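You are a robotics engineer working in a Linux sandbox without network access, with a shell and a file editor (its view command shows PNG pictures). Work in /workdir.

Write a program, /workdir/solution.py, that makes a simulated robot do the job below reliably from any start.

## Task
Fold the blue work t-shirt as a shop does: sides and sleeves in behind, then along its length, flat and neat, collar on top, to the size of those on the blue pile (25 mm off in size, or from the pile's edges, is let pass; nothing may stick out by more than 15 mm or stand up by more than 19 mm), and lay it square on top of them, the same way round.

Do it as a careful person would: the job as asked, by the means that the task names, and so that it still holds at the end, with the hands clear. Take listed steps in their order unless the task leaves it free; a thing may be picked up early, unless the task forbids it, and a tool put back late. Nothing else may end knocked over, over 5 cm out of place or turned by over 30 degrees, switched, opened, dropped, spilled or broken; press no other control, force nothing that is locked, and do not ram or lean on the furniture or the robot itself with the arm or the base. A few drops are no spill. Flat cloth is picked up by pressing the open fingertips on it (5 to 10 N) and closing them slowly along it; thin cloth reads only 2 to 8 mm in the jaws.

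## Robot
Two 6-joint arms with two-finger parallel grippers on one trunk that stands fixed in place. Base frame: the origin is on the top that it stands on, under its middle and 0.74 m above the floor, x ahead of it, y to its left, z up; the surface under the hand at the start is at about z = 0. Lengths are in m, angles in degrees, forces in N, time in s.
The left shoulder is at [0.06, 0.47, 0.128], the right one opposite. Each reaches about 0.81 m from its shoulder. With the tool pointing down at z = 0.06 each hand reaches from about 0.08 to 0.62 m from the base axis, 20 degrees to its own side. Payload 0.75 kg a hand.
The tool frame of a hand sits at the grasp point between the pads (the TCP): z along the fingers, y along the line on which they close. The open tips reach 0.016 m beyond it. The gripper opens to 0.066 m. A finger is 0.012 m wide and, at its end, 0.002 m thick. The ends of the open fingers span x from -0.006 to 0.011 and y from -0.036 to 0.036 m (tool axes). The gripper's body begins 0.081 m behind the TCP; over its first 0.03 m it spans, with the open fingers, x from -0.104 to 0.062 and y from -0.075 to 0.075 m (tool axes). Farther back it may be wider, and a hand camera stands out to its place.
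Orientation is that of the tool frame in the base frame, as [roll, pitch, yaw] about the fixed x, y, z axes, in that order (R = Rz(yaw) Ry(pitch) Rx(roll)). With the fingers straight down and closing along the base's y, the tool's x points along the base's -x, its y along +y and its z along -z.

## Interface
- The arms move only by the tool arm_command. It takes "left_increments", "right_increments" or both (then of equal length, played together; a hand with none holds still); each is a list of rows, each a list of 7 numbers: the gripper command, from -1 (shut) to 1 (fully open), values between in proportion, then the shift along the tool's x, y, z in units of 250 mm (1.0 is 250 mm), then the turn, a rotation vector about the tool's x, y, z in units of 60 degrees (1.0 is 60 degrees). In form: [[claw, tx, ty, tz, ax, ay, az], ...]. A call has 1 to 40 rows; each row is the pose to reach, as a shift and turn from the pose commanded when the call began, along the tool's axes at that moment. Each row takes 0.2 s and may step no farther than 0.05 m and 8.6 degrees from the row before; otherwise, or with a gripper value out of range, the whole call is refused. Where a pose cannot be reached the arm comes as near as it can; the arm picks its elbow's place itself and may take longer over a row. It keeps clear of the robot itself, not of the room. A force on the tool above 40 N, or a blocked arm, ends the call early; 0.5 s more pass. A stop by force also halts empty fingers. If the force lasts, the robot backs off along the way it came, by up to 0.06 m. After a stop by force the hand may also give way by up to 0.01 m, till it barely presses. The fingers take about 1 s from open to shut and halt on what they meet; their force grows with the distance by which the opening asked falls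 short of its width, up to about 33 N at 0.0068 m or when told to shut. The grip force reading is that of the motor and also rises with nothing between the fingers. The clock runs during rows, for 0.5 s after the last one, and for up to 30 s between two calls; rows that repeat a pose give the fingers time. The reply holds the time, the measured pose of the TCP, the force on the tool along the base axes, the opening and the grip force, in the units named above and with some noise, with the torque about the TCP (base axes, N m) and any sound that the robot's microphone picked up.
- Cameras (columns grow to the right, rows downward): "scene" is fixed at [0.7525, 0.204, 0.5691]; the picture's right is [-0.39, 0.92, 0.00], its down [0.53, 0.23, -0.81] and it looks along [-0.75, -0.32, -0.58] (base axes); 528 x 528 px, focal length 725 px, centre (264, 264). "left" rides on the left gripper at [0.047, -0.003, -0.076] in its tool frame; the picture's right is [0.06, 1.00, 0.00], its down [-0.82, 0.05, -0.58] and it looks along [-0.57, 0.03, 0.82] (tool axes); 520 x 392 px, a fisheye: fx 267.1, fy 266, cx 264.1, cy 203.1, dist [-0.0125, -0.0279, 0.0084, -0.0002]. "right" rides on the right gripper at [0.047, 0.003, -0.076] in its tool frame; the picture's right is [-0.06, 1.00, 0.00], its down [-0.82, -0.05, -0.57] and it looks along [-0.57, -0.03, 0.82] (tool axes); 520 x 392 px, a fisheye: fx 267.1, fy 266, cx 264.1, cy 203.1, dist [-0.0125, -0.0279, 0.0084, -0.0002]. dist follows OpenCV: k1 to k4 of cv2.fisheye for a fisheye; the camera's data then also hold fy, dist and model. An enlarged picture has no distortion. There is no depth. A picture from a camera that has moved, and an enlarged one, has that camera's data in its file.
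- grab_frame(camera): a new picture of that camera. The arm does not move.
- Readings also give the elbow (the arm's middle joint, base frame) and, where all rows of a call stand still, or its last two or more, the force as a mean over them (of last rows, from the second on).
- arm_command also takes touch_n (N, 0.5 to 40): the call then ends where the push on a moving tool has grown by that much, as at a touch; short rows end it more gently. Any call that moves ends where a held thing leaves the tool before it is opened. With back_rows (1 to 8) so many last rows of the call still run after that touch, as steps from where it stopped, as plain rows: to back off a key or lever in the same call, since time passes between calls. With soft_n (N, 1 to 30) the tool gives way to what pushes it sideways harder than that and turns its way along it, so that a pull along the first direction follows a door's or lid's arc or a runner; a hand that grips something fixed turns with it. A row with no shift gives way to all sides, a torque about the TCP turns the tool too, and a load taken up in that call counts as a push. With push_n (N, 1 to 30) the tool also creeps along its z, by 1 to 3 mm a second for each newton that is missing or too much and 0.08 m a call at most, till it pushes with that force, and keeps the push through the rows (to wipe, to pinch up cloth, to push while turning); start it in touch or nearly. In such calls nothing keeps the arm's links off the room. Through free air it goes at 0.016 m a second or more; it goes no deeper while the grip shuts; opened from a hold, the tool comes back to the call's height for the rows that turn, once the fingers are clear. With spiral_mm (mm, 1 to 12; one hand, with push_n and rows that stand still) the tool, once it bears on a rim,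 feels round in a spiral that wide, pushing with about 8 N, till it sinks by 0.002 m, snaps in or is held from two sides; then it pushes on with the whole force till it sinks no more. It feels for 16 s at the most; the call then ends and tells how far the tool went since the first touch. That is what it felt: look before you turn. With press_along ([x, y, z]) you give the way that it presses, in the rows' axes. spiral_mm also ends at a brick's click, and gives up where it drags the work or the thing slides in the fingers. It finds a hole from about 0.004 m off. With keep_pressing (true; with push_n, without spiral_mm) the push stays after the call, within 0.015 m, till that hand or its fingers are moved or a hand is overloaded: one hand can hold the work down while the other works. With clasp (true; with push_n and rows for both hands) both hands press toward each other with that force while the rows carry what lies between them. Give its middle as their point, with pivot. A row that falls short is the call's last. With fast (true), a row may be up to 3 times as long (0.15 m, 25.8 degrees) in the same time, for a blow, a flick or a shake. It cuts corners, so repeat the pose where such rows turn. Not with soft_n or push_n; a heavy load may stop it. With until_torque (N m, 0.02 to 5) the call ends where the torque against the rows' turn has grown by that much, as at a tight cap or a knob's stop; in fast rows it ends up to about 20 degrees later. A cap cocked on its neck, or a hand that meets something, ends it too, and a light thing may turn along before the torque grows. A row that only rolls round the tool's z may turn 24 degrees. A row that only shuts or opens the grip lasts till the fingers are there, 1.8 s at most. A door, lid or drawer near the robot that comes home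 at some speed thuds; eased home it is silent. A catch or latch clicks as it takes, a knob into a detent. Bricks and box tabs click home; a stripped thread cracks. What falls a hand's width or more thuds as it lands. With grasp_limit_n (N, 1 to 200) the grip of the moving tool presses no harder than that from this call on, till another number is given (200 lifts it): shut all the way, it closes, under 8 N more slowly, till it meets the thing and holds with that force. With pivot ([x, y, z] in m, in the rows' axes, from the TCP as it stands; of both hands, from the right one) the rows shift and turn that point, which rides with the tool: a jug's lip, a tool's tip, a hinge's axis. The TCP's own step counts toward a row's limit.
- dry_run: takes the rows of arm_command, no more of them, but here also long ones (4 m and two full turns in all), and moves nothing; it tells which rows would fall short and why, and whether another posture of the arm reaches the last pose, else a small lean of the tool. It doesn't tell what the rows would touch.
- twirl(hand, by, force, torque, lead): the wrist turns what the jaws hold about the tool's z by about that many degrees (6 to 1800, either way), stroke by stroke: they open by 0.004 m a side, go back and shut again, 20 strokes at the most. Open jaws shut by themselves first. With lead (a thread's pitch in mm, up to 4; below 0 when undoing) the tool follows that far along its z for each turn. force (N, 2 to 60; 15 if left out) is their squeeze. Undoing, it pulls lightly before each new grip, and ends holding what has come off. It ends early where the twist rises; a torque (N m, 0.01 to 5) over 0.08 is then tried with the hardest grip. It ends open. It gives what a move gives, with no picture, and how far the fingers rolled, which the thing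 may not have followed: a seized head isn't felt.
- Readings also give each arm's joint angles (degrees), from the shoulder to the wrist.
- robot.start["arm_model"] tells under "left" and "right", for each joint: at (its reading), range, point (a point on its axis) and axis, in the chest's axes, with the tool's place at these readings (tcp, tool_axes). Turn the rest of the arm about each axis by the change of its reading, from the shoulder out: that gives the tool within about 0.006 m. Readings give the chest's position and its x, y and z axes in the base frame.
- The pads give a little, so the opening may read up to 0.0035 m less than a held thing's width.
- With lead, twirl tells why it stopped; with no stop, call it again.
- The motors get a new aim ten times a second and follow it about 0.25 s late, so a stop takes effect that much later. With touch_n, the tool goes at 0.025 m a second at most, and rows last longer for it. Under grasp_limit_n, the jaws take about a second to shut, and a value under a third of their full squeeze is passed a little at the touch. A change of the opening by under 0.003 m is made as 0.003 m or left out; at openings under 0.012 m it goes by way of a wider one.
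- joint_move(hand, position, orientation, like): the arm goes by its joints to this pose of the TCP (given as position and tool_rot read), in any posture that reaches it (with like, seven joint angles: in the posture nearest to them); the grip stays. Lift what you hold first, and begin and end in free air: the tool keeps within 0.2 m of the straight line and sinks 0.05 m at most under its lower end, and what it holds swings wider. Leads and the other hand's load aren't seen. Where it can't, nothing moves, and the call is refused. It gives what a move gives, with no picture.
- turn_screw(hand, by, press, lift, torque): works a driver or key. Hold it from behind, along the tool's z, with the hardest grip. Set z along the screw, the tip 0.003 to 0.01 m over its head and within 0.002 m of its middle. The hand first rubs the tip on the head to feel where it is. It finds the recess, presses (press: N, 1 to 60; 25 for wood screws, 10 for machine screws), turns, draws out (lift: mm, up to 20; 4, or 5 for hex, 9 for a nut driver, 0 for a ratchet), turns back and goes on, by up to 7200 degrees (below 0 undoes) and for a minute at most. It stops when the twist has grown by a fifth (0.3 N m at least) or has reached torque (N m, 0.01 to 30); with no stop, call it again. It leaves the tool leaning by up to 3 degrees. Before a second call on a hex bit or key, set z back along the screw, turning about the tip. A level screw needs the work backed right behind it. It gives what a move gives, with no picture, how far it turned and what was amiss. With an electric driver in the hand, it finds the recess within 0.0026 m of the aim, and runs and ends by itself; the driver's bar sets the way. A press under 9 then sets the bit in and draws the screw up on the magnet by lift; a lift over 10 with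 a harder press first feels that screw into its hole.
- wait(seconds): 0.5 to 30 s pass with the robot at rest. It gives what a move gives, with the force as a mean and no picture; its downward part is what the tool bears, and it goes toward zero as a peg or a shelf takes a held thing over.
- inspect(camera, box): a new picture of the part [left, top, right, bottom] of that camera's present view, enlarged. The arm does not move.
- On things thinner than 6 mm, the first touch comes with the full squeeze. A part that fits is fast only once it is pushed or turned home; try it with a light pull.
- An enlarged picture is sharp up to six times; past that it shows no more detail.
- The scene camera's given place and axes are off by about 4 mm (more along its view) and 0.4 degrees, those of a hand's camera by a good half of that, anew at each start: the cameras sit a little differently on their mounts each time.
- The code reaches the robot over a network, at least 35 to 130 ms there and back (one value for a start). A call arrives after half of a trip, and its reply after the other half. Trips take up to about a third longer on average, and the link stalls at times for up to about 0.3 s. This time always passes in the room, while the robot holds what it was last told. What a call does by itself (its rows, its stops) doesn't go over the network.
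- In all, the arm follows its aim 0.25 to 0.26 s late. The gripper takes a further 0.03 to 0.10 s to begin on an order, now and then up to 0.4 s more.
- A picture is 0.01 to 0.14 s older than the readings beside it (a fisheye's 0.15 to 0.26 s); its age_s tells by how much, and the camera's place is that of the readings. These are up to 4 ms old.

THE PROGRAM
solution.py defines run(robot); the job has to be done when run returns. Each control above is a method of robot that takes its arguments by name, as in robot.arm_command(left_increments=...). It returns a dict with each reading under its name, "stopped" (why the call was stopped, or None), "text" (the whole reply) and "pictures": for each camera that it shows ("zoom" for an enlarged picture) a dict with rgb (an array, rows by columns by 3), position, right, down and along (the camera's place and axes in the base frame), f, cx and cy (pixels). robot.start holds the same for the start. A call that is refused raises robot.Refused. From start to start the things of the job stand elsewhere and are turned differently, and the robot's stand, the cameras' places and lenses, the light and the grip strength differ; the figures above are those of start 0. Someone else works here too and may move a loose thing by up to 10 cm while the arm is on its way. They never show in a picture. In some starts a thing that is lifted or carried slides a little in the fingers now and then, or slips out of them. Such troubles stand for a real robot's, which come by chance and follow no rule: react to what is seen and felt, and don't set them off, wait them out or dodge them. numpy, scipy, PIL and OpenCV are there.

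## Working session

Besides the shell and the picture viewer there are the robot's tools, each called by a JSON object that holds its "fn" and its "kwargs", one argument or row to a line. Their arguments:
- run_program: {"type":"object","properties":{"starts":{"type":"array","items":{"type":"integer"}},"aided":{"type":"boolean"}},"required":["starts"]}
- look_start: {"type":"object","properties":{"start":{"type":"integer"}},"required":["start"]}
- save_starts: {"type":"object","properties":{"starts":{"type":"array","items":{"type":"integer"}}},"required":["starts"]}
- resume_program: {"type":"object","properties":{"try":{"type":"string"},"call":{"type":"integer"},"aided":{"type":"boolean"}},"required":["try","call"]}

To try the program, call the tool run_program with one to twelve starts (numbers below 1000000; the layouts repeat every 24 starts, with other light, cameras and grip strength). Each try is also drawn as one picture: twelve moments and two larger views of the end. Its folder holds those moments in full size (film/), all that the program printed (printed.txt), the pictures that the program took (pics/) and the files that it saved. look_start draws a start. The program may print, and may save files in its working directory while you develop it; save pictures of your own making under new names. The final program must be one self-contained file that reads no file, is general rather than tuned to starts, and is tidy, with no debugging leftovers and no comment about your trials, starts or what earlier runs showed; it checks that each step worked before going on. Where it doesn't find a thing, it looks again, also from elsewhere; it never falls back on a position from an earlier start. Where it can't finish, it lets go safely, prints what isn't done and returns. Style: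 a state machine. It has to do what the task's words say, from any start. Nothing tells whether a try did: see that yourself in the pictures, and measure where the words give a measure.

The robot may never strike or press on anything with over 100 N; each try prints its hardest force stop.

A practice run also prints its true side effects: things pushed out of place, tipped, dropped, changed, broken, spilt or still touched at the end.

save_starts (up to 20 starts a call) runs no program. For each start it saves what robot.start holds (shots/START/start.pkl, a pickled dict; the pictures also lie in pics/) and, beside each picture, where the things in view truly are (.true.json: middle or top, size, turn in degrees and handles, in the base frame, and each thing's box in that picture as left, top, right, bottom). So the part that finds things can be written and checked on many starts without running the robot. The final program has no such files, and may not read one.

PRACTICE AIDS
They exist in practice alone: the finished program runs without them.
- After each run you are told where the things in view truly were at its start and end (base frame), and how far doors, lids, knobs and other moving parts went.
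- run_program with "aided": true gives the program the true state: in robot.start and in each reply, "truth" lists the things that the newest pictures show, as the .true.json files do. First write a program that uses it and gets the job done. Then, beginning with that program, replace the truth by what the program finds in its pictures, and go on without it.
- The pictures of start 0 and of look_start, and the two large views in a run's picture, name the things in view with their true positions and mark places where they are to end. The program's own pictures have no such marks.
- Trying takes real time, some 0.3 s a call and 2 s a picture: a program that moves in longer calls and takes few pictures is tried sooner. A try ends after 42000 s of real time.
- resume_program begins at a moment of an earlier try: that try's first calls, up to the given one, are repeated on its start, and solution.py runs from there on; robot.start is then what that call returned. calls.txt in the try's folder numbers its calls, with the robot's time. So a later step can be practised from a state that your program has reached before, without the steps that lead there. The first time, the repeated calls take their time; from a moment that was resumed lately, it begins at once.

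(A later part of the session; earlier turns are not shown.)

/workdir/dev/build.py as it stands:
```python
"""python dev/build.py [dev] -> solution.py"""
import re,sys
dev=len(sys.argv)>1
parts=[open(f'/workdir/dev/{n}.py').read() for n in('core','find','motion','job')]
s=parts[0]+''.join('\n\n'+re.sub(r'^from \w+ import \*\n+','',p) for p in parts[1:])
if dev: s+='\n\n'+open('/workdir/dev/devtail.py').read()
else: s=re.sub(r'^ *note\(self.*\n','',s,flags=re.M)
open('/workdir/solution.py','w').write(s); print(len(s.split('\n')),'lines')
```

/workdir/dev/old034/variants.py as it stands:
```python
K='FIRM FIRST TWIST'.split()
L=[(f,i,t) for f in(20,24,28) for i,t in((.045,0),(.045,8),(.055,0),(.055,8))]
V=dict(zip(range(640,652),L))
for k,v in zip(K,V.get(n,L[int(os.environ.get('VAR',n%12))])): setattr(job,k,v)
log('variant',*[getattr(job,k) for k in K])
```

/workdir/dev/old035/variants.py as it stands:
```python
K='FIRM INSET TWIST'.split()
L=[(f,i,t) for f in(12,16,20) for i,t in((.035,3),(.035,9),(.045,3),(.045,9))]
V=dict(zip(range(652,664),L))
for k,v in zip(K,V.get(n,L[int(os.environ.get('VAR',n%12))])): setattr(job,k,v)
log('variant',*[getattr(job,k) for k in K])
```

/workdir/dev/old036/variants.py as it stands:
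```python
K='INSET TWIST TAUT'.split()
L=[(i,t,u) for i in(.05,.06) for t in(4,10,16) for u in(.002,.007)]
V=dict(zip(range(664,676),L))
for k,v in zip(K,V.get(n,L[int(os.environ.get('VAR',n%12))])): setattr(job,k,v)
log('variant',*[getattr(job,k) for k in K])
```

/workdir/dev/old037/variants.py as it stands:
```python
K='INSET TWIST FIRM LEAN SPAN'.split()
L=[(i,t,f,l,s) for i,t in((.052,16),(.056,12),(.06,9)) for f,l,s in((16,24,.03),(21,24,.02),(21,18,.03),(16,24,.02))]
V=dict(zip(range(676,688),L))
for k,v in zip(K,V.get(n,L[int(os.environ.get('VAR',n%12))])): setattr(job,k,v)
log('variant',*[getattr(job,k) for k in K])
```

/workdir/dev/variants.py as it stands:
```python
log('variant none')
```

```bash
cd /workdir && cat dev/job.py
```

```text
from motion import *


# ----------------------------------------------------------------- looking

def area(x_range, y_range):
    return Grid(x_range, y_range, 0.025).xy.reshape(-1, 2)


def around(points, margin):
    return area(*zip(np.min(points, 0) - margin, np.max(points, 0) + margin))


class Scout:
    """Looks at parts of the table with the hand cameras."""

    SURVEY = ((0.27, 0.38, 0.33, 20, 0), (0.38, 0.22, 0.27, 75, 0), (0.24, 0.20, 0.32, -15, 0),
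              (0.26, 0.22, 0.18, -50, 24), (0.42, 0.18, 0.20, -125, 0), (0.32, 0.23, 0.40, -100, 0),
              (0.44, 0.40, 0.26, -85, 0), (0.48, 0.40, 0.17, -150, 0), (0.32, 0.40, 0.40, -55, 0),
              (0.46, 0.40, 0.24, 100, 0))

    def __init__(self, hands):
        self.hands = hands
        self.y_range = -0.45, 0.45

    def survey(self, higher):
        """Views of the whole table from many postures of both arms."""
        views = []
        for x, y, z, yaw, lean in self.SURVEY:
            self.hands.move({hand: arm.reaching((x, -arm.sign * y, z + higher), -arm.sign * yaw, least=lean)
                             for hand, arm in self.hands.arm.items()}, rest=1, openings=dict.fromkeys(HANDS, OPEN))
            views += [self.hands.look(hand) for hand in HANDS]
        return views

    def pass_over(self, hand, places):
        """Views from straight above each of the places."""
        views, yaw = [], heading(places[-1] - places[0])
        for xy in places:
            self.hands.move({hand: self.hands.arm[hand].reaching(at(xy, 0.23), yaw, spare=8)},
                            rest=1, openings={hand: OPEN})
            views.append(self.hands.look(hand))
        return views

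    def scan(self, points, height):
        """Views that show the points from nearly above, taken with the free hands side by side."""
        stands = [(hand, at(xy, height), yaw) for hand in self.hands.free() for arm in [self.hands.arm[hand]]
                  for xy in Grid((0.22, 0.53), (-0.6, 0.61), 0.06).xy.reshape(-1, 2) for yaw in (-90, -45, 0, 45, 90)
                  if self.y_range[0] < xy[1] < self.y_range[1] and xy[1] * arm.sign < 0.1 and arm.radius(xy) > 0.25
                  and arm.room(at(xy, height + 0.016), tool(yaw)) > 11]
        shown = np.array([self._shows(tip, yaw, points) for _, tip, yaw in stands])
        views, unseen = [], shown.any(0)
        while True:
            stop = {hand: (self.hands.tip(hand), None) for hand in HANDS if self.hands.holds(hand)}
            seconds = np.array([2 + max(norm(tip - self.hands.tip(hand)) / 0.24,
                                        abs(yaw - heading(-self.hands.pose(hand)[1][:, 0])) / 42)
                                for hand, tip, yaw in stands])
            looking = {}
            while len(stop) < len(HANDS):
                gain = (shown & unseen).sum(1) * [self._fits(hand, tip, stop) for hand, tip, _ in stands]
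                best = int((gain / seconds).argmax())
                if gain[best] <= 0.03 * len(points):
                    break
                hand, tip, yaw = stands[best]
                stop[hand] = looking[hand] = tip, tool(yaw)
                unseen &= ~shown[best]
            if not looking:
                return views
            aside = {hand: self.hands.parked(hand) for hand in HANDS
                     if hand not in stop and not self._fits(hand, self.hands.tip(hand), stop)}
            self.hands.move({**looking, **aside}, rest=1, openings=dict.fromkeys(looking, OPEN))
            views += [self.hands.look(hand) for hand in looking]

    def _fits(self, hand, tip, others):
        return hand not in others and all(self.hands.arm[hand].sign * (place[1] - tip[1]) > 0.29
                                          for place, _ in others.values())

    @staticmethod
    def _shows(tip, yaw, points):
        """The points that lie in the band beneath the camera or in the gap between the fingers."""
        ahead, aside = ((points - tip[:2] + 0.047 * direction(yaw)) @ rot_z(yaw)[:2, :2]).T / (tip[2] + 0.08)
        return (ahead > -0.07) & ((ahead < 0.42) & (np.abs(aside) < 0.85) | (ahead < 0.8) & (np.abs(aside) < 0.22))

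    def find(self, what, finder, points):
        """Runs a finder on views of the points; looks again from other heights and more widely."""
        for height, margin in ((0.29, 0), (0.33, 0.08), (0.22, 0.2)):
            found = finder(self.scan(around(points, margin) if margin else points, height))
            if found is not None:
                return found
        raise Failed(f"{what} was not found")


# --------------------------------------------------------------------- job

class Job:
    """The state machine. Each state does one step, checks it and returns the next state."""

    # Where the pile stands during the work, and where the strip lies: the shirt with its sides folded in.
    WORK_X, WORK_Y = (0.355, 0.375), 0.122
    STRIP_NEAR_X, STRIP_HEM_Y = 0.18, 0.205
    # The hands hold the cross fold this far from its middle, and lean by this much more to keep the sides in.
    HALF_GRIP, TWIST = 0.065, 9
    ELBOW_ROOM = 0.049  # a wall may stand beside the table
    # The hanging strip's way to the pile's collar end: x, y, z and the part of the quarter turn that is still to go.
    SWING = ((0.285, -0.03, 0.36, 0.8), (0.26, -0.01, 0.40, 0.64), (0.24, 0.0, 0.41, 0.44), (0.205, 0.02, 0.41, 0.22),
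             (0.17, 0.05, 0.39, 0.0))

    def __init__(self, robot):
        self.hands = Hands(robot)
        self.arm = self.hands.arm
        self.scout = Scout(self.hands)
        self.pile = self.home = self.print_place = None
        self.shoulder = self.corner = self.heap = self.flat = self.strip = self.packet = None
        self.corner_in_fingers = self.fold_in_fingers = 0.0
        self.retries = 0
        self.undone = ["folding the shirt and laying it on the pile"]

    def run(self):
        state, visits = self.survey, {}
        try:
            while state is not None:
                self.retries = visits[state] = visits.get(state, -1) + 1
                if self.retries > 3:
                    raise Failed(f"the step '{state.__name__}' did not work")
                note(self, state.__name__)
                state = state()
        except (Failed, self.hands.robot.Refused) as failure:
            print("Stopped:", failure)
            self.hands.let_go()
        self.hands.park(*HANDS)
        print("Not done: " + "; ".join(self.undone) if self.undone else "Done.")

    # States

    def survey(self):
        views = []
        for higher in (0.0, 0.03):
            views += self.scout.survey(higher)
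            balance_colours(views)
            if Calibration(list(self.arm.values()), views).solve() >= 80:
                break
        self.home = self.pile = discover_pile(Chart(views, ON_PILE))
        self.print_place = self.pile and place_of_print(views, self.pile, PILE_HEIGHT)
        if self.print_place is None:
            return self.survey
        chart = Chart(views, ON_TABLE)
        table_end = right_end_of_table(chart)
        self.scout.y_range = table_end + 0.12, max(self.pile.centre[1] + 0.05, 0.45)
        if not self.read_heap(chart):
            self.scout.find("the shirt", lambda views: self.read_heap(Chart(views, ON_TABLE)),
                            area((0.15, 0.62), (table_end, self.pile.centre[1])))
        note(self, "pile", vars(self.pile), table_end)
        self.undone.append("putting the pile back in its place")
        return self.advance_pile

    def advance_pile(self):
        """Pushes a pile that stands close to the robot ahead, from its collar end."""
        if self.pile.centre[0] < self.WORK_X[0] - 0.016 and self.retries < 2:
            endways = Box(self.pile.centre, self.pile.heading - 90, self.pile.width, self.pile.length)
            end = self.hands.push(endways, endways.moved((self.WORK_X[0], self.pile.centre[1]), -90), 0.035)
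            self.pile = self.pile.moved(end.centre, end.heading + 90)
            note(self, "plan", self.pile.centre, self.pile.heading)
            self.find_pile()
            return self.advance_pile
        return self.slide_heap if self.arm[LEFT].radius(self.corner) > 0.73 else self.pick_up

    def slide_heap(self):
        """The right hand slides the heap's broad end to where the left one can reach its corner."""
        way = unit(self.arm[LEFT].shoulder[:2] - self.corner)
        shift = way * (self.arm[LEFT].radius(self.corner) - 0.692)
        start = self.corner + 0.05 * unit(way + self.heap.inward(self.corner))
        self.hands.make_way(RIGHT, [start, start + shift])
        self.hands.slide(RIGHT, start, start + shift, 0.04)
        self.find_ends(self.shoulder, self.corner + shift)
        return self.slide_heap if self.arm[LEFT].radius(self.corner) > 0.74 else self.pick_up

    def pick_up(self):
        """Takes the shirt by a shoulder and the hem corner below it, and rests that corner on the pile."""
        inward = self.heap.inward(self.shoulder)
        shoulder = self.shoulder + 0.012 * inward
        up_the_side = unit(self.heap.inward(self.corner) + 0.3 * unit(self.shoulder - self.corner))
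        corner = self.corner + (0.021 + 0.008 * self.retries) * up_the_side
        grips = {LEFT: (corner, self.arm[LEFT].reaching(at(corner, 0), spare=26)[1]),
                 RIGHT: (shoulder, self.arm[RIGHT].reaching(at(shoulder, 0), heading(-inward))[1])}
        self.hands.pinch(grips, opening=0.046)
        too_thick = self.hands.opening(LEFT) > 0.007 and self.retries < 2
        if too_thick or not self.hands.lifts(self.both(at(corner - [0.03, 0], 0.15), at(shoulder - [0.03, 0], 0.15))):
            self.hands.release(*HANDS)
            self.find_ends(self.shoulder, self.corner)
            return self.pick_up
        rest = self.resting_place(self.pile)
        self.hands.carry({LEFT: self.arm[LEFT].reaching(at(rest - [0, 0.14], 0.27)), **self.escort(self.pile)},
                         {LEFT: self.arm[LEFT].reaching(at(rest - [0, 0.06], PILE_HEIGHT + 0.06))},
                         {LEFT: self.arm[LEFT].reaching(at(rest, PILE_HEIGHT + 0.012))})
        self.hands.grip({LEFT: 0.04})
        self.hands.move({LEFT: self.arm[LEFT].reaching(at(rest + [0, 0.03], 0.14))})
        note(self, "rested")
        return self.fetch_pile

    def fetch_pile(self):
        """Pushes the pile, with the hem corner on it, to where both hands can reach over it."""
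        for _ in range(6):
            self.find_pile()
            ahead = self.pile.centre[1] - self.WORK_Y
            if ahead < 0.02 and abs(self.pile.heading) < 8 or ahead < 0.005:
                return self.take_corner
            goal = np.clip(self.pile.centre[0], *self.WORK_X), min(self.WORK_Y, self.pile.centre[1] - 0.025)
            self.push_pile(self.pile.moved(goal, 0), 0.022, self.escort)
            if not self.hands.holds(RIGHT):
                raise Failed("the shoulder was lost from the hand")
        raise Failed("the pile could not be pushed within reach")

    def take_corner(self):
        """The left hand takes the hem corner from the pile again."""
        expected = self.resting_place(self.pile) + [0.01, 0]
        self.corner = self.scout.find("the hem corner", lambda views: corner_on_pile(views, self.pile, expected),
                                      around([expected], 0.085))
        self.corner_in_fingers = 0.019 + 0.01 * self.retries
        spot = self.corner - [0, self.corner_in_fingers]
        note(self, "spot", spot)
        self.hands.pinch({LEFT: (spot, self.arm[LEFT].reaching(at(spot, PILE_HEIGHT), spare=26)[1])},
                         floor=PILE_HEIGHT, opening=0.05)
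        if self.hands.lifts({LEFT: self.arm[LEFT].reaching(at(spot + [0, 0.01], 0.12))}, least=0.00165):
            return self.spread
        self.hands.release(LEFT)
        return self.take_corner

    def spread(self):
        """Hangs the shirt from the shoulder and the hem corner, and lays it face up across the pile."""
        hem_y = max(self.pile.centre[1] + 0.275, 0.4)
        top_y = hem_y - SHOULDER_TO_CORNER + self.corner_in_fingers - 0.014
        self.hands.carry(self.both((0.36, self.corner[1] + 0.03, 0.25), (0.4, top_y - 0.03, 0.45)),
                         self.both((0.45, hem_y, 0.57), (0.47, top_y, 0.55)),
                         self.both((0.55, hem_y, 0.56), (0.56, top_y, 0.52)), rest=2)
        note(self, "up")
        self.hands.carry(self.both((0.55, hem_y - 0.007, 0.472), (0.55, top_y, 0.435)),
                         self.both((0.225, hem_y - 0.01, 0.18), (0.26, top_y, 0.135)),
                         self.both((0.208, hem_y - 0.007, 0.1), (0.243, top_y, 0.07)), step=0.04)
        self.hands.grip(dict.fromkeys(HANDS, 0.046))
        self.hands.move(self.both((0.24, hem_y + 0.02, 0.19), (0.26, top_y - 0.02, 0.18)))
        self.find_flat(area((0.28, 0.62), (top_y - 0.13, hem_y + 0.07)))
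        return self.pull_hem if self.flat.pleat > 0.02 else self.fold_sides

    def pull_hem(self):
        """Slides the far hem corner outward to draw a pleat out of the hem."""
        points = self.flat.outline.points
        start = points[self.flat.corner] + 0.014 * self.flat.outline.inward(points[self.flat.corner], 0.025)
        self.hands.make_way(LEFT, [start])
        self.hands.slide(LEFT, start, start + self.flat.pleat * (self.flat.outward + 0.1 * self.flat.down), 0.013)
        self.find_flat(area((0.28, 0.62), (points[:, 1].min() - 0.06, points[:, 1].max() + 0.06)))
        return self.pull_hem if self.flat.pleat > 0.028 and not self.retries else self.fold_sides

    def fold_sides(self):
        """Hangs the shirt along the far side's fold, then lays it back and forth so the near side goes under."""
        shoulder, hem = self.flat.fold_line(STRIP_WIDTH)
        down = unit(hem - shoulder)
        shoulder, hem, yaw = shoulder + 0.015 * down, hem - 0.015 * down, heading(down)
        note(self, "side", shoulder, hem)
        self.hands.pinch({LEFT: (hem, self.arm[LEFT].reaching(at(hem, 0), yaw - 180, yaw - 180, spare=26)[1]),
                          RIGHT: (shoulder, self.arm[RIGHT].reaching(at(shoulder, 0), yaw, yaw)[1])}, opening=0.045)
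        span, width, near, hem_y = SHOULDER_TO_HEM - 0.024, STRIP_WIDTH, self.STRIP_NEAR_X, self.STRIP_HEM_Y

        def stop(x, z, left=(0.0, 0.0), slack=0.0, y=hem_y):
            return {LEFT: self.arm[LEFT].reaching((x + left[0], y - slack / 2, z + left[1]), -90),
                    RIGHT: self.arm[RIGHT].reaching((x, y - span + slack / 2, z), 90)}

        if not self.hands.lifts(stop(0.45, 0.13, slack=0.03, y=hem[1]), step=0.04):
            self.hands.release(*HANDS)
            self.find_flat(around([shoulder, hem], 0.14))
            return self.fold_sides
        self.hands.carry(stop(0.39, 0.35, slack=0.01, y=hem[1] - 0.02), stop(0.37, 0.53, y=hem[1] - 0.07),
                         stop(0.37, 0.53), step=0.04, rest=2)
        note(self, "hang2")
        self.hands.carry(stop(0.37, 0.46, (0, 0.015)), stop(near, width + 0.016, (0.01, 0.013)), step=0.03, rest=2)
        note(self, "turn")
        far, on_pile = near + width + 0.001, (-0.005, PILE_HEIGHT)
        self.hands.carry(stop(near + 0.56 * width, 0.605 * width, (0, 0.025)), stop(far, 0.04, on_pile),
                         stop(far + 0.013, 0.014, on_pile, 0.025), step=0.03)
        self.hands.grip(dict.fromkeys(HANDS, 0.03))
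        self.hands.move(stop(far + 0.025, 0.13, on_pile, 0.01))
        self.find_strip(area((0.15, 0.59), (hem_y - span - 0.08, self.pile.centre[1] + 0.19)))
        return self.take_fold

    def take_fold(self):
        """Pinches all layers of the strip near both ends of the fold across it."""
        middle, across = self.cross_fold()
        half = self.HALF_GRIP
        note(self, "strip", vars(self.strip), vars(self.pile), middle)
        grips = {hand: (tip[:2], axes) for hand, (tip, axes) in self.pair(middle, half, across, 0.0).items()}
        self.hands.move(self.pair(middle, half + 0.02, across, 0.16))
        pressed = self.hands.pinch(grips, floor=ON_TABLE, opening=OPEN, force=13, firm=21)
        self.hands.carry(self.pair(middle, half, across, 0.07), step=0.02)
        note(self, "lifted")
        thin = [hand for hand in HANDS if self.hands.opening(hand) < 0.0048]
        if thin:
            self.hands.take_ridge(pressed, thin)
        self.fold_in_fingers = 0.04 if thin else 0.015
        return self.lay_on_pile

    def lay_on_pile(self):
        """Hangs the strip from the fold, turns it, and draws it onto the pile with the collar trailing."""
        middle, across = self.cross_fold()
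        half = norm((self.hands.tip(LEFT) - self.hands.tip(RIGHT))[:2]) / 2 + 0.003
        line = self.pile.heading + 90

        def over_pile(before_fold, z, trail=0, aside=0.0):
            return self.pair(self.pile.point(self.pile.length / 2 - before_fold, aside), half, line,
                             PILE_HEIGHT + z, self.TWIST, trail)

        self.hands.carry(self.pair(middle, half - 0.0015, across, 0.15),
                         self.pair(middle + [-0.012, 0.01], half, across - 5, 0.27, self.TWIST / 2),
                         *(self.pair((x, y), half, line + (across - line) * left, z, self.TWIST)
                           for x, y, z, left in self.SWING),
                         over_pile(0.39, 0.33, 18, -0.03), over_pile(0.4, 0.313, 26), step=0.035, rest=3)
        note(self, "hang3")
        self.hands.carry(over_pile(0.4, 0.282, 28), over_pile(0.37, 0.25, 28), over_pile(0.205, 0.13, 4), step=0.03)
        note(self, "mid")
        self.hands.carry(over_pile(self.fold_in_fingers + 0.018, 0.025), over_pile(self.fold_in_fingers, 0.012),
                         step=0.03, rest=1)
        note(self, "down")
        self.hands.grip(dict.fromkeys(HANDS, 0.024))
        self.hands.move(over_pile(-0.015, 0.03), over_pile(-0.022, 0.05), over_pile(0.0, 0.1), step=0.03)
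        note(self, "laid")
        return self.smooth

    def smooth(self):
        """Presses the fold and the side edges flat, then strokes the front out from its middle."""
        end, side = self.pile.length / 2 - 0.018, self.pile.width / 2 - 0.022
        pats = [self.on_shirt(end, left, 2 * side / 3) for left in (side / 3, -side / 3)]
        pats += [self.on_shirt(end - back, 0, side) for back in (0.26, 0.17, 0.08)]
        strokes = [[self.on_shirt(end - back, 0, half, 4) for half in (0.068, 0.083)] for back in (0.09, 0.17, 0.25)]
        self.hands.pat(pats, SHIRT_TOP)
        self.hands.stroke(strokes, SHIRT_TOP, force=7)
        note(self, "patted")
        return self.square_up

    def square_up(self):
        """Slides the shirt under pressed finger tips where it lies off the pile; it follows them with some play."""
        self.find_packet()
        along, aside = -self.packet.shift
        note(self, "packet", dict(vars(self.packet), pile=self.pile.centre))
        if self.retries == 3 or abs(along) < 0.013 and abs(aside) < 0.005 + 0.002 * self.retries:
            return self.flatten
        self.hands.move(self.pair(self.pile.centre, 0.15, 90, 0.2))
        if abs(along) >= 0.013:
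            middle, half = 0.02 + 0.08 * np.sign(along), np.sign(along) * min(0.55 * abs(along) + 0.009, 0.032)
            stroke = self.on_shirt(middle - half, 0, 0.078), self.on_shirt(middle + half, 0, 0.091)
        else:
            half = np.sign(aside) * min(0.65 * abs(aside) + 0.0045, 0.025)
            stroke = self.on_shirt(-0.1, -half, 0.082), self.on_shirt(-0.1, half, 0.086)
        self.hands.stroke([stroke], SHIRT_TOP, force=5)
        return self.square_up

    def flatten(self):
        """Pats down the rolls at the sides, and the middle, where the sleeves lie on each other."""
        self.hands.move(self.pair(self.pile.centre, 0.15, 90, 0.2))
        self.hands.pat([self.on_shirt(along, 0, self.pile.width / 2 - 0.03 - 0.05 * along)
                        for along in (0.135, 0.075, 0.015, -0.045)], SHIRT_TOP)
        note(self, "rolls")
        self.clear_right_hand()
        spots = [self.pile.point(along, 0) for along in (-0.06, -0.095, -0.02, 0.03, 0.085)]
        spots += [self.pile.point(along, left) for along in (0.055, -0.005, -0.065) for left in (-0.03, 0.03)]
        self.hands.pat([{LEFT: (xy, self.arm[LEFT].reaching(at(xy, SHIRT_TOP), -90, spare=26)[1])} for xy in spots],
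                       SHIRT_TOP)
        return self.check_fold

    def check_fold(self):
        """Compares the shirt's size, its edges and the place of its print with those of the pile."""
        self.find_packet()
        packet = self.packet
        note(self, "final", dict(vars(packet), pile=self.pile.centre))
        print(f"The shirt measures {packet.size[0] * 1000:.0f} x {packet.size[1] * 1000:.0f} mm; its edges lie up to "
              f"{packet.off_edges * 1000:.0f} mm and its print {packet.off_print * 1000:.0f} mm from the pile's.")
        if max(packet.off_edges, packet.off_print) > TOLERANCE:
            self.undone.insert(1, "getting the shirt square on the pile")
        if packet.off_size > TOLERANCE:
            self.undone.insert(1, "folding the shirt to the pile's size")
        del self.undone[0]
        return self.return_pile

    def return_pile(self):
        """Pushes the pile back to where it was."""
        steer = np.clip(heading(self.home.centre - self.pile.centre) - 88, -4, min(8, self.home.heading + 16))
        goal = self.clear_of_foot(self.home.moved(self.home.centre, steer))
        for _ in range(7):
            self.push_pile(goal, 0.04)
            self.find_pile(ON_SHIRT)
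            if norm(self.pile.centre - self.home.centre) < 0.033 and abs(self.pile.heading - self.home.heading) < 22:
                note(self, "end")
                self.undone.pop()
                return None
        raise Failed("the pile could not be pushed back to its place")

    # Poses of the hands

    def both(self, left, right):
        return {LEFT: self.arm[LEFT].reaching(left), RIGHT: self.arm[RIGHT].reaching(right)}

    def cross_fold(self):
        """The middle and the heading of the fold across the strip."""
        return self.strip.point(self.pile.length / 2 + 0.02, 0), self.strip.heading + 90

    def pair(self, middle, half, line, z, twist=0.0, trail=0.0):
        """Both hands on a fold, leaning away from each other; they roll about it by `trail`, or as reach takes."""
        rolls = [Rotation.from_rotvec(at(direction(line), 0) * roll, degrees=True).as_matrix()
                 for roll in sorted(range(-60 if middle[0] > 0.22 else -6, 61, 2), key=lambda roll: abs(roll - trail))]
        poses = {}
        for hand, inward, tilt in ((LEFT, line - 180, 26), (RIGHT, line, 24)):
            arm, tip = self.arm[hand], at(middle - half * direction(inward), z)
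            options = [roll @ tool(inward, tilt + twist, inward) for roll in rolls]
            options.sort(key=lambda axes: max(arm.elbow_out(tip, axes), self.ELBOW_ROOM))
            poses[hand] = arm.first_in_reach(tip, options, 8)
        return poses

    def on_shirt(self, along, left, half, twist=0.0):
        """Spots for both hands side by side on the pile."""
        poses = self.pair(self.pile.point(along, left), half, self.pile.heading + 90, 0.125, twist)
        return {hand: (tip[:2], axes) for hand, (tip, axes) in poses.items()}

    def clear_right_hand(self):
        """Lifts the right hand away if it is over the pile."""
        if self.pile.gap(self.hands.tip(RIGHT)[:2]) < 0.1:
            self.hands.move(self.pair(self.pile.point(-0.08, 0), 0.12, 90, 0.2))
            self.hands.park(RIGHT)

    @staticmethod
    def resting_place(pile):
        return pile.point(-0.04, 0.01)

    def escort(self, pile):
        """Where the right hand holds the shoulder, with some slack, while the hem corner rests on the pile."""
        corner = self.resting_place(pile)
        y = np.clip(corner[1] - 0.48, -0.4, 0.09)
        rise = np.sqrt(max((SHOULDER_TO_CORNER - 0.07) ** 2 - (corner[1] - y) ** 2, 0.01))
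        return {RIGHT: self.arm[RIGHT].reaching((0.35, y, PILE_HEIGHT + min(rise, 0.36)))}

    def clear_of_foot(self, box):
        """The box, moved ahead as far as it takes to stay off the left arm's foot."""
        def room(box):
            whole = box.length / 2 + 0.03, box.width / 2 + 0.01
            return norm(np.maximum(np.abs(box.own(self.arm[LEFT].shoulder[:2])) - whole, 0))

        while room(box) < min(room(self.home) + 0.01, 0.11):
            box = box.moved(box.centre + [0.002, 0], box.heading)
        return box

    def push_pile(self, goal, *how):
        """One push toward a goal, on a way that keeps clear of the left arm's foot."""
        way = goal.centre - self.pile.centre
        way *= min(1, Push.LONGEST / norm(way))
        for part in (0.4, 0.6, 0.8, 1.0):
            passing = goal.moved(self.pile.centre + way * part, self.pile.heading * (1 - part) + goal.heading * part)
            way[0] += (self.clear_of_foot(passing).centre[0] - passing.centre[0]) / part
        note(self, "push", self.pile.centre, self.pile.heading, self.pile.centre + way, goal.heading)
        self.pile = self.hands.push(self.pile, goal.moved(self.pile.centre + way, goal.heading), *how)
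        note(self, "plan", self.pile.centre, self.pile.heading)

    # Finding things again

    def read_heap(self, chart):
        self.heap = largest_cloth(chart, self.pile)
        ends = self.heap and ends_of_heap(self.heap)
        if ends:
            self.shoulder, self.corner = ends
        return ends

    def find_ends(self, shoulder, corner):
        def finder(views):
            heap = largest_cloth(Chart(views, ON_TABLE), self.pile)
            ends = heap and [nearest_corner(heap, point) for point in (shoulder, corner)]
            return (heap, *ends) if ends and all(end is not None for end in ends) else None

        points = around([shoulder, corner], 0.1)
        self.heap, self.shoulder, self.corner = self.scout.find("the shirt's shoulder or corner", finder, points)

    def find_flat(self, points):
        def finder(views):
            outline = largest_cloth(Chart(views, ON_TABLE))
            flat = outline and FlatShirt(outline)
            return flat if flat and flat.is_spread() else None

        self.flat = self.scout.find("a spread shirt", finder, points)

    def find_strip(self, points):
        def finder(views):
            strip = find_strip(Chart(views, ON_TABLE), self.pile)
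            if strip is not None:
                whole = Box(strip.point((NECK_TO_CORNER - strip.length) / 2, 0), strip.heading, NECK_TO_CORNER,
                            strip.width)
                self.pile = track_box(Chart(views, ON_PILE), self.pile, whole) or self.pile
            return strip

        self.strip = self.scout.find("the shirt with its sides folded in", finder, points)
        self.pile = self.pile.moved(self.pile.point(0, -0.004), self.pile.heading + 1.9)  # its top shirt, after pushes

    def find_packet(self):
        """Seen from over the pile's middle, the shirt hides the edges of those beneath it."""
        def finder(more):
            return find_packet(views[::-1] + more, self.pile, self.print_place)

        self.clear_right_hand()
        views = self.scout.pass_over(LEFT, [self.pile.point(along, 0) for along in (-0.13, -0.01, 0.12)])
        self.packet = finder([]) or self.scout.find("the folded shirt", finder, around(self.pile.corners(), 0.04))
        self.pile = self.packet.pile

    def find_pile(self, height=ON_PILE):
        ends = [self.pile.point(along, left) for along in np.linspace(0.4, 1.15, 5) * self.pile.length / 2
                for left in np.linspace(-1.15, 1.15, 7) * self.pile.width / 2]
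        self.pile = self.scout.find("the pile", lambda views: track_box(Chart(views, height), self.pile),
                                    np.array(ends))


def run(robot):
    Job(robot).run()
```

```bash
cd /workdir && cat dev/motion.py
```

```text
from find import *


# ------------------------------------------------------------------ motion

def claw_for(opening):
    return float(np.clip(opening / 0.033 - 1, -1, 1))


class Push:
    """One push on a long side that takes a flat box toward a goal: the place on it and where the box ends."""

    GYRATION, BALANCE = 0.03, -0.011
    LONGEST, LEG, HEIGHT = 0.3, 0.06, 0.009

    def __init__(self, box, goal, keep_from, share):
        self.box = box
        error = box.own(goal.centre)
        self.inward = inward = np.array([0.0, 1.0 if error[1] > 0 else -1.0])
        tangent = np.array([-inward[1], 0.0])
        slant = np.clip(wrap(heading(error) - heading(inward)), -25, 25)
        way = direction(heading(inward) + slant)
        length = np.clip(error @ way, 0.025, self.LONGEST * share)
        depth, room = box.width / 2, (box.length / 2 - 0.055) * min(1, 2 * share)
        offsets = np.linspace(-room, room, 41)
        contacts = offsets[:, None] * tangent - (depth + 0.008) * inward + [self.BALANCE, 0]
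        arms = -(offsets + depth * np.tan(np.radians(slant))) * np.cos(np.radians(slant))
        turns = np.degrees(arms * length / self.GYRATION)
        turns[turns * slant > 0] *= np.interp(abs(slant), (12, 20), (1, 1.6))  # it turns readily into a slanted push
        cramped = np.linalg.norm(box.centre + contacts @ box.axes().T - keep_from, axis=1) < 0.23
        best = (np.abs(turns - wrap(goal.heading - box.heading)) + 100 * cramped).argmin()
        self.slip = np.array([length * np.clip(0.5 * way[0] - 0.06, -0.14, 0.1), 0])
        self.contact = contacts[best] - self.slip / 2
        self.end = box.moved(box.point(*(way * length)), box.heading + turns[best])

    def passing(self, part):
        """Where the box is after a part of the push."""
        return self.box.moved(self.box.centre * (1 - part) + self.end.centre * part,
                              self.box.heading * (1 - part) + self.end.heading * part)

    def path(self, clear):
        """Places and headings of the finger tips from just outside the box on, and the box's places.

        The tips slip along the box as they go.
        """
        legs = int(np.ceil(norm(self.end.centre - self.box.centre) / self.LEG))
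        stops = [(self.box, -clear * self.inward)]
        stops += [(self.passing(part), part * (self.slip + 0.01 * self.inward)) for part in np.linspace(0, 1, legs + 1)]
        return [(at(box.point(*(self.contact + beside)), self.HEIGHT), box.heading + heading(self.inward), box)
                for box, beside in stops]


class Hands:
    """Moves the hands through true poses, and takes their pictures."""

    STEP, TURN = 0.048, 8.4
    PARKED = np.array([0.32, 0.42, 0.3])

    def __init__(self, robot):
        self.robot, self.reading = robot, robot.start
        self.arm = {hand: Arm(hand, robot.start) for hand in HANDS}
        self.aim = {hand: self._read(hand) for hand in HANDS}
        for hand, (place, axes) in self.aim.items():
            if np.abs(axes - tool(0)).max() < 0.025:  # a hand that is told to point down sags a little
                self.aim[hand] = place, tool(0)
        self.claw = {hand: claw_for(self.opening(hand)) for hand in HANDS}

    def _read(self, hand):
        turn = Rotation.from_euler("xyz", self.reading[hand + "_tool_rot"], degrees=True)
        return np.array(self.reading[hand + "_position"]), turn.as_matrix()

    def pose(self, hand):
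        arm = self.arm[hand]
        return arm.corrected(arm.joints(self.reading), *self._read(hand))

    def tip(self, hand):
        place, axes = self.pose(hand)
        return place + tip_offset(axes)

    def yaw(self, hand):
        return heading(self.pose(hand)[1][:, 1]) - 90

    def lag(self, hand):
        """How far the tool rests from its command."""
        return self._read(hand)[0] - self.aim[hand][0]

    def opening(self, hand):
        return self.reading[hand + "_gripper_width"]

    def look(self, hand):
        reply = self.robot.grab_frame(camera=hand)
        return View(self.arm[hand], reply["pictures"][hand], self.reading)

    def move(self, *stops, step=STEP, rest=0, openings=None):
        """Each stop maps hands to (place of the tips, axes). Returns why it ended early, or None."""
        for hand, opening in (openings or {}).items():
            self.claw[hand] = claw_for(opening)
        hands = [hand for hand in HANDS if any(hand in stop for stop in stops)]
        here, rows = {hand: self.aim[hand] for hand in hands}, []
        for stop in stops:
            there = dict(here)
            for hand, (tip, axes) in stop.items():
                there[hand] = self.arm[hand].motor_pose(tip - tip_offset(axes), axes)
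            for row in self._between(here, there, step):
                row = {hand: self.arm[hand].within_reach(*row[hand]) for hand in hands}
                rows += self._straight(here, row, step)
                here = row
        return self._play(rows + [here] * rest)

    def grip(self, openings):
        for hand, opening in openings.items():
            self.claw[hand] = claw_for(opening)
        return self._play([{hand: self.aim[hand] for hand in openings}])

    def holds(self, hand):
        return self.claw[hand] < -0.95 and self.opening(hand) > 0.0012

    def free(self):
        return [hand for hand in HANDS if not self.holds(hand)]

    def parked(self, hand):
        return self.PARKED * [1, -self.arm[hand].sign, 1], tool(0)

    def park(self, *hands):
        self.move({hand: self.parked(hand) for hand in hands})

    def make_way(self, hand, places):
        """Parks the other hand if it is free and near any of the places."""
        other = LEFT if hand == RIGHT else RIGHT
        apart = min(self.arm[hand].sign * (self.tip(other)[1] - place[1]) for place in places)
        if apart < 0.3 and not self.holds(other):
            self.park(other)

    def rise(self, *hands, by):
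        self.move({hand: self.arm[hand].reaching(self.tip(hand) + [0, 0, by], self.yaw(hand)) for hand in hands})

    def let_go(self):
        """Lowers what the hands hold, opens them and lifts them clear."""
        def at_height(z, hands):
            return {hand: self.arm[hand].leaning_out(at(self.tip(hand), z), self.pose(hand)[1]) for hand in hands}

        holding = [hand for hand in HANDS if self.holds(hand)]
        if holding:
            self.move(at_height(0.14, holding), step=0.03)
            self.grip(dict.fromkeys(holding, OPEN))
        self.move(at_height(0.25, HANDS))

    def hover(self, spots, floor, opening, come_in=0.11):
        """Brings the tips over their spots, each (xy, axes); returns how far they rest from there."""
        self.move(*({hand: self.arm[hand].leaning_out(at(xy, floor + height), axes)
                     for hand, (xy, axes) in spots.items()} for height in (come_in, 0.07)),
                  {hand: (at(xy, floor + 0.025), axes) for hand, (xy, axes) in spots.items()},
                  openings=dict.fromkeys(spots, opening))
        return {hand: self.tip(hand) - at(xy, floor + 0.025) for hand, (xy, _) in spots.items()}

    def give(self, hand, xy, force):
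        """How far below a surface the tips must be sent to press on it with a force."""
        return force * max(self.arm[hand].radius(xy) ** 2 / 350, 0.0003) - 0.002

    def pinch(self, grips, floor=0.0, opening=0.045, force=8, firm=0):
        """Presses the open tips on the cloth and shuts them; returns the poses that just bring them there."""
        off = self.hover(grips, floor, opening)
        note(self, "hover")
        asked = dict.fromkeys(grips, force)
        for _ in range(4):
            stopped = self.move({hand: (at(xy, floor - self.give(hand, xy, asked[hand])) - off[hand], axes)
                                 for hand, (xy, axes) in grips.items()}, step=0.02)
            missing = {hand: max(firm - self.reading[hand + "_wrist_force"][2], 0) for hand in grips}
            if stopped or not firm or max(missing.values()) < 1.5:
                break
            asked = {hand: asked[hand] + min(missing[hand], 12) for hand in grips}
        self.grip(dict.fromkeys(grips, 0))
        return {hand: (at(xy, self.tip(hand)[2]) - off[hand], axes) for hand, (xy, axes) in grips.items()}

    def lifts(self, stop, least=0.0012, **how):
        """Lifts what was just pinched; if a hand has too little of it, all is set down again."""
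        down = {hand: (self.tip(hand) + [0, 0, 0.012], self.pose(hand)[1]) for hand in stop}
        if min(map(self.opening, stop)) > least:
            if not self.move(stop, **how) and min(map(self.opening, stop)) > least:
                return True
            self.move(down, step=0.025)
        return False

    def release(self, *hands):
        self.grip(dict.fromkeys(hands, 0.046))
        self.rise(*hands, by=0.15)

    def take_ridge(self, pressed, thin):
        """Lets the ridge of lifted cloth stand, with the layers that have risen into it, and takes all of it.

        The ridge is lower at the hands that hold only a thin part of it.
        """
        def over(height, more=0.0):
            return {hand: self.arm[hand].leaning_out(tip + [0, 0, height + more * (hand not in thin)], axes)
                    for hand, (tip, axes) in pressed.items()}

        self.move(over(0.085), over(0.028), step=0.015)
        self.grip(dict.fromkeys(pressed, 0.06))
        note(self, "ridge")
        self.move(over(0.003, 0.008), step=0.012)
        self.grip(dict.fromkeys(pressed, 0))
        note(self, "regrip")

    def carry(self, *stops, **how):
        stopped = self.move(*stops, **how)
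        if stopped:
            raise Failed(f"a hand did not get where it was sent ({stopped})")
        if not all(self.holds(hand) for hand in stops[0]):
            raise Failed("the shirt slipped from a hand")

    def slide(self, hand, start, end, opening):
        """Presses on cloth and slides it over the table."""
        axes = self.arm[hand].reaching(at(max(start, end, key=self.arm[hand].radius), 0), spare=26)[1]
        off = self.hover({hand: (start, axes)}, 0.006, opening)[hand]
        self.move(*({hand: (at(xy, 0.006 - self.give(hand, xy, 5)) - off, axes)} for xy in (start, end)), step=0.02)
        self.move({hand: (at(end, 0.07), axes)})
        self.rise(hand, by=0.18)

    def push(self, box, goal, clear, escort=lambda box: {}):
        """Pushes a box low on its side with open finger tips; `escort` moves the other hand along with it."""
        for share in (1.0, 0.8, 0.6, 0.4, 0.25):
            push = Push(box, goal, self.arm[LEFT].shoulder[:2], share)
            path = push.path(clear)
            near_wall = push.inward[1] < 0 and path[0][0][1] > self.arm[LEFT].shoulder[1] - 0.05
            ways = {hand: [self.arm[hand].reaching(tip, yaw, yaw, 0 if near_wall else 22) for tip, yaw, _ in path]
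                    for hand in self.free()}
            room = {hand: min(self.arm[hand].room(tip + [0, 0, up] - tip_offset(axes), axes)
                              for tip, axes in way for up in (0, 0.04)) for hand, way in ways.items()}
            hand = max(room, key=room.get)
            if room[hand] > 12 and (share < 0.5 or abs(push.end.heading - goal.heading) < 4):
                break
        way = ways[hand]
        self.make_way(hand, [tip for tip, _ in way])
        off = self.hover({hand: (way[0][0][:2], way[0][1])}, way[0][0][2], OPEN, 0.14)[hand]
        note(self, "hover")
        for (tip, axes), (_, _, where) in zip(way, path):
            stopped = self.move({hand: (tip - off, axes), **escort(where)}, step=0.018)
            if stopped:
                break
            height = self.tip(hand)[2]  # the tips have to stay off the table and below the lowest shirt's top
            off[2] += np.clip(height - np.clip(height, 0.004, Push.HEIGHT), -0.003, 0.003)
        tip, axes = self.tip(hand), self.pose(hand)[1]
        back = tip[:2] - clear * direction(path[-1][1])
        self.move(*({hand: self.arm[hand].leaning_out(at(back, z), axes)} for z in (0.02, 0.09, 0.16)))
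        return box.moved(box.centre + (tip - way[1][0])[:2], box.heading) if stopped else push.end

    def stroke(self, strokes, floor, force):
        """Presses the tips down and draws them along; a stroke is two sets of spots, each (xy, axes)."""
        def pressed(spots):
            return {hand: (at(xy, floor - self.give(hand, xy, force)) - off[hand], axes)
                    for hand, (xy, axes) in spots.items()}

        def above(spots, height):
            return {hand: (at(xy, floor + height), axes) for hand, (xy, axes) in spots.items()}

        self.hover(strokes[0][0], floor + 0.015, 0.034)
        for index, (start, end) in enumerate(strokes, 1):
            off = {hand: self.tip(hand) - tip for hand, (tip, _) in above(start, 0.04).items()}
            lifted = {hand: (tip + [0, 0, 0.045], axes) for hand, (tip, axes) in pressed(end).items()}
            following = strokes[index][0] if index < len(strokes) else end
            if self.move(*map(pressed, (start, start, end, end)), lifted, above(following, 0.07),
                         above(following, 0.04)):
                self.hover(following, floor + 0.015, 0.034)

    def pat(self, pats, floor):
        self.stroke([(spots, spots) for spots in pats], floor, 12)

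    def _between(self, here, there, step):
        """Rows along straight lines; a wide swing of a joint goes by way of its middle."""
        joints = {hand: (self.arm[hand].inverse(*here[hand]), self.arm[hand].inverse(*there[hand])) for hand in here}
        if any(np.abs(a - b).max() > 130 or np.trace(here[hand][1].T @ there[hand][1]) < -0.3
               for hand, (a, b) in joints.items()):
            half = {hand: ((here[hand][0] + there[hand][0]) / 2, self.arm[hand].forward((a + b) / 2)[1])
                    for hand, (a, b) in joints.items()}
            return self._straight(here, half, step) + self._straight(half, there, step)
        return self._straight(here, there, step)

    def _straight(self, here, there, step):
        shift = {hand: there[hand][0] - here[hand][0] for hand in here}
        turn = {hand: Rotation.from_matrix(here[hand][1].T @ there[hand][1]).as_rotvec() for hand in here}
        count = int(max(max(norm(shift[hand]) / step, np.degrees(norm(turn[hand])) / self.TURN) for hand in here)) + 1
        return [{hand: (here[hand][0] + shift[hand] * part,
                        here[hand][1] @ Rotation.from_rotvec(turn[hand] * part).as_matrix()) for hand in here}
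                for part in np.arange(1, count + 1) / count]

    def _play(self, rows):
        """Sends rows; after one that falls short it goes on from where the hands are."""
        detours = 0
        while rows:
            self._send(rows[:40])
            hands = list(rows[0])
            short = "out of reach" in self.reading["text"] and any(norm(self.lag(hand)) > 0.025 for hand in hands)
            if not short and not self.reading["stopped"]:
                rows = rows[40:]
                continue
            here = {hand: self._read(hand) for hand in hands}
            self.aim.update(here)
            done = np.argmin([sum(norm(row[hand][0] - here[hand][0]) for hand in hands) for row in rows])
            rows, detours = rows[done + 2:], detours + 1
            if self.reading["stopped"] or not rows or detours > 4:
                return self.reading["stopped"] or "out of reach"
            rows = self._straight(here, rows[0], self.STEP) + rows[1:]
        return None

    def _send(self, rows):
        increments = {}
        for hand in rows[0]:
            place, axes = self.aim[hand]
            increments[hand + "_increments"] = [
                [self.claw[hand], *(axes.T @ (row[hand][0] - place) / 0.25).tolist(),
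                 *(Rotation.from_matrix(axes.T @ row[hand][1]).as_rotvec(degrees=True) / 60).tolist()]
                for row in rows]
        self.reading = self.robot.arm_command(**increments)
        self.aim.update(rows[-1])
```

```bash
cd /workdir && diff dev/old052/motion.py dev/motion.py; diff dev/old052/job.py dev/job.py; diff dev/old052/find.py dev/find.py; diff dev/old052/core.py dev/core.py; python dev/build.py dev && time python dev/fake2.py 7 4 23
```

```text
13c13,14
<     GYRATION, BALANCE, LONGEST = 0.03, -0.011, 0.3
---
>     GYRATION, BALANCE = 0.03, -0.011
>     LONGEST, LEG, HEIGHT = 0.3, 0.06, 0.009
43c44
<         The tips slip along the box as they go, and are aimed higher by as much as the arm sags there.
---
>         The tips slip along the box as they go.
45,53c46,50
<         if self.inward[1] > 0:
<             sags = 0.004, np.interp(self.end.centre[1], (0.38, 0.55), (0.007, 0.001))
<         else:
<             sags = np.array([0.4, 1]) * np.interp(self.end.centre[1], (0.0, 0.15), (-0.002, 0.003))
<         stops = [(self.box, -clear * self.inward, 0.011)]
<         stops += [(self.passing(part), part * (self.slip + 0.01 * self.inward), 0.012 + sag)
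<                   for part, sag in zip((0, 0.4, 1), (0, *sags))]
<         return [(at(box.point(*(self.contact + beside)), z), box.heading + heading(self.inward), box)
<                 for box, beside, z in stops]
---
>         legs = int(np.ceil(norm(self.end.centre - self.box.centre) / self.LEG))
>         stops = [(self.box, -clear * self.inward)]
>         stops += [(self.passing(part), part * (self.slip + 0.01 * self.inward)) for part in np.linspace(0, 1, legs + 1)]
>         return [(at(box.point(*(self.contact + beside)), self.HEIGHT), box.heading + heading(self.inward), box)
>                 for box, beside in stops]
239,240c236,241
<         stopped = self.move(*({hand: (tip - off, axes), **escort(where)}
<                               for (tip, axes), (_, _, where) in zip(way, path)), step=0.018, rest=1)
---
>         for (tip, axes), (_, _, where) in zip(way, path):
>             stopped = self.move({hand: (tip - off, axes), **escort(where)}, step=0.018)
>             if stopped:
>                 break
>             height = self.tip(hand)[2]  # the tips have to stay off the table and below the lowest shirt's top
>             off[2] += np.clip(height - np.clip(height, 0.004, Push.HEIGHT), -0.003, 0.003)
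313c313
<                          over_pile(0.39, 0.33, 18, -0.03), over_pile(0.4, 0.313, 26), step=0.035, rest=2)
---
>                          over_pile(0.39, 0.33, 18, -0.03), over_pile(0.4, 0.313, 26), step=0.035, rest=3)
400c400
<         return self.strip.point(self.pile.length / 2 + 0.018, 0), self.strip.heading + 90
---
>         return self.strip.point(self.pile.length / 2 + 0.02, 0), self.strip.heading + 90
215c215
<     drawn = np.median(beyond) if len(beyond) >= 14 and np.median(beyond) - shift[0] > 0.024 else 0.0
---
>     drawn = np.median(beyond) if len(beyond) >= 14 and np.median(beyond) > max(shift[0] + 0.026, 0.02) else 0.0
1570 lines
The shirt measures 347 x 278 mm; its edges lie up to 15 mm and its print 0 mm from the pile's.
Done.
== 7 time 282.0 calls 136 looks 52 pushes 3
The shirt measures 358 x 285 mm; its edges lie up to 30 mm and its print 0 mm from the pile's.
Not done: getting the shirt square on the pile
== 4 time 281.6 calls 141 looks 51 pushes 4
The shirt measures 346 x 278 mm; its edges lie up to 22 mm and its print 0 mm from the pile's.
Done.
== 23 time 294.8 calls 141 looks 55 pushes 3
real	0m9.167s
user	0m9.045s
sys	0m0.191s
```

```bash
cd /workdir && rm -rf dev/old055 && mkdir dev/old055 && cp dev/core.py dev/find.py dev/motion.py dev/job.py dev/old055/ && df -h /workdir | tail -1
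```

```text
/dev/vda        252G   19G   63G  24% /
```

{"fn": "run_program", "kwargs": {
  "starts": [804,806,808,814,815,817,818,820,821,823,825,827],
  "aided": true
}}

```text
start 804: the simulator could not run this start; take another

start 806: the simulator could not run this start; take another

start 808: the simulator could not run this start; take another

start 814: the simulator could not run this start; take another

start 815: the simulator could not run this start; take another

start 817: the simulator could not run this start; take another

start 818: the simulator could not run this start; take another

start 820: the simulator could not run this start; take another

start 821: the simulator could not run this start; take another

start 823: the simulator could not run this start; take another

start 825: the simulator could not run this start; take another

start 827: the simulator could not run this start; take another
```

```bash
cd /workdir && ls -dt runs/* | head -15; free -g; nproc; ps aux --sort=-%mem | head -8; df -h /workdir /tmp; du -sh runs | tail -1; python -c "import ast;ast.parse(open('solution.py').read());print('ok')"
```

```text
runs/054_start803
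runs/054_start801
runs/054_start799
runs/054_start797
runs/054_start796
runs/054_start793
runs/054_start791
runs/054_start790
runs/054_start789
runs/054_start784
runs/054_start782
runs/054_start780
runs/053_start778
runs/053_start777
runs/053_start779
               total        used        free      shared  buff/cache   available
Mem:               3           0           3           0           0           3
Swap:              0           0           0
2
USER       PID %CPU %MEM    VSZ   RSS TTY      STAT START   TIME COMMAND
root         1  0.4  0.3  68440 15696 ?        S<Ll Jan03   6:19 /process_api --firecracker-init --addr 0.0.0.0:2024 --max-ws-buffer-size 32768 --block-local-connections --log-vsock-port 5002 --control-vsock-port 5001 --listen-vsock-port 2024 --tcp-readiness-only --auth-required
agent     1577  0.0  0.1   5924  4940 ?        Ss   Jan03   0:00 bash /dev/fd/3
agent    17001  0.0  0.1   7112  4224 ?        R    21:10   0:00 ps aux --sort=-%mem
agent    17002  0.0  0.0   7696  3204 ?        S    21:10   0:00 head -8
agent    16993  0.0  0.0   5924  3152 ?        S    21:10   0:00 bash /dev/fd/3
agent    16994  0.0  0.0   5664  2664 ?        S    21:10   0:00 bash /dev/fd/3
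Filesystem      Size  Used Avail Use% Mounted on
/dev/vda        252G   19G   63G  24% /
/dev/vda        252G   19G   63G  24% /
17G	runs
ok
```

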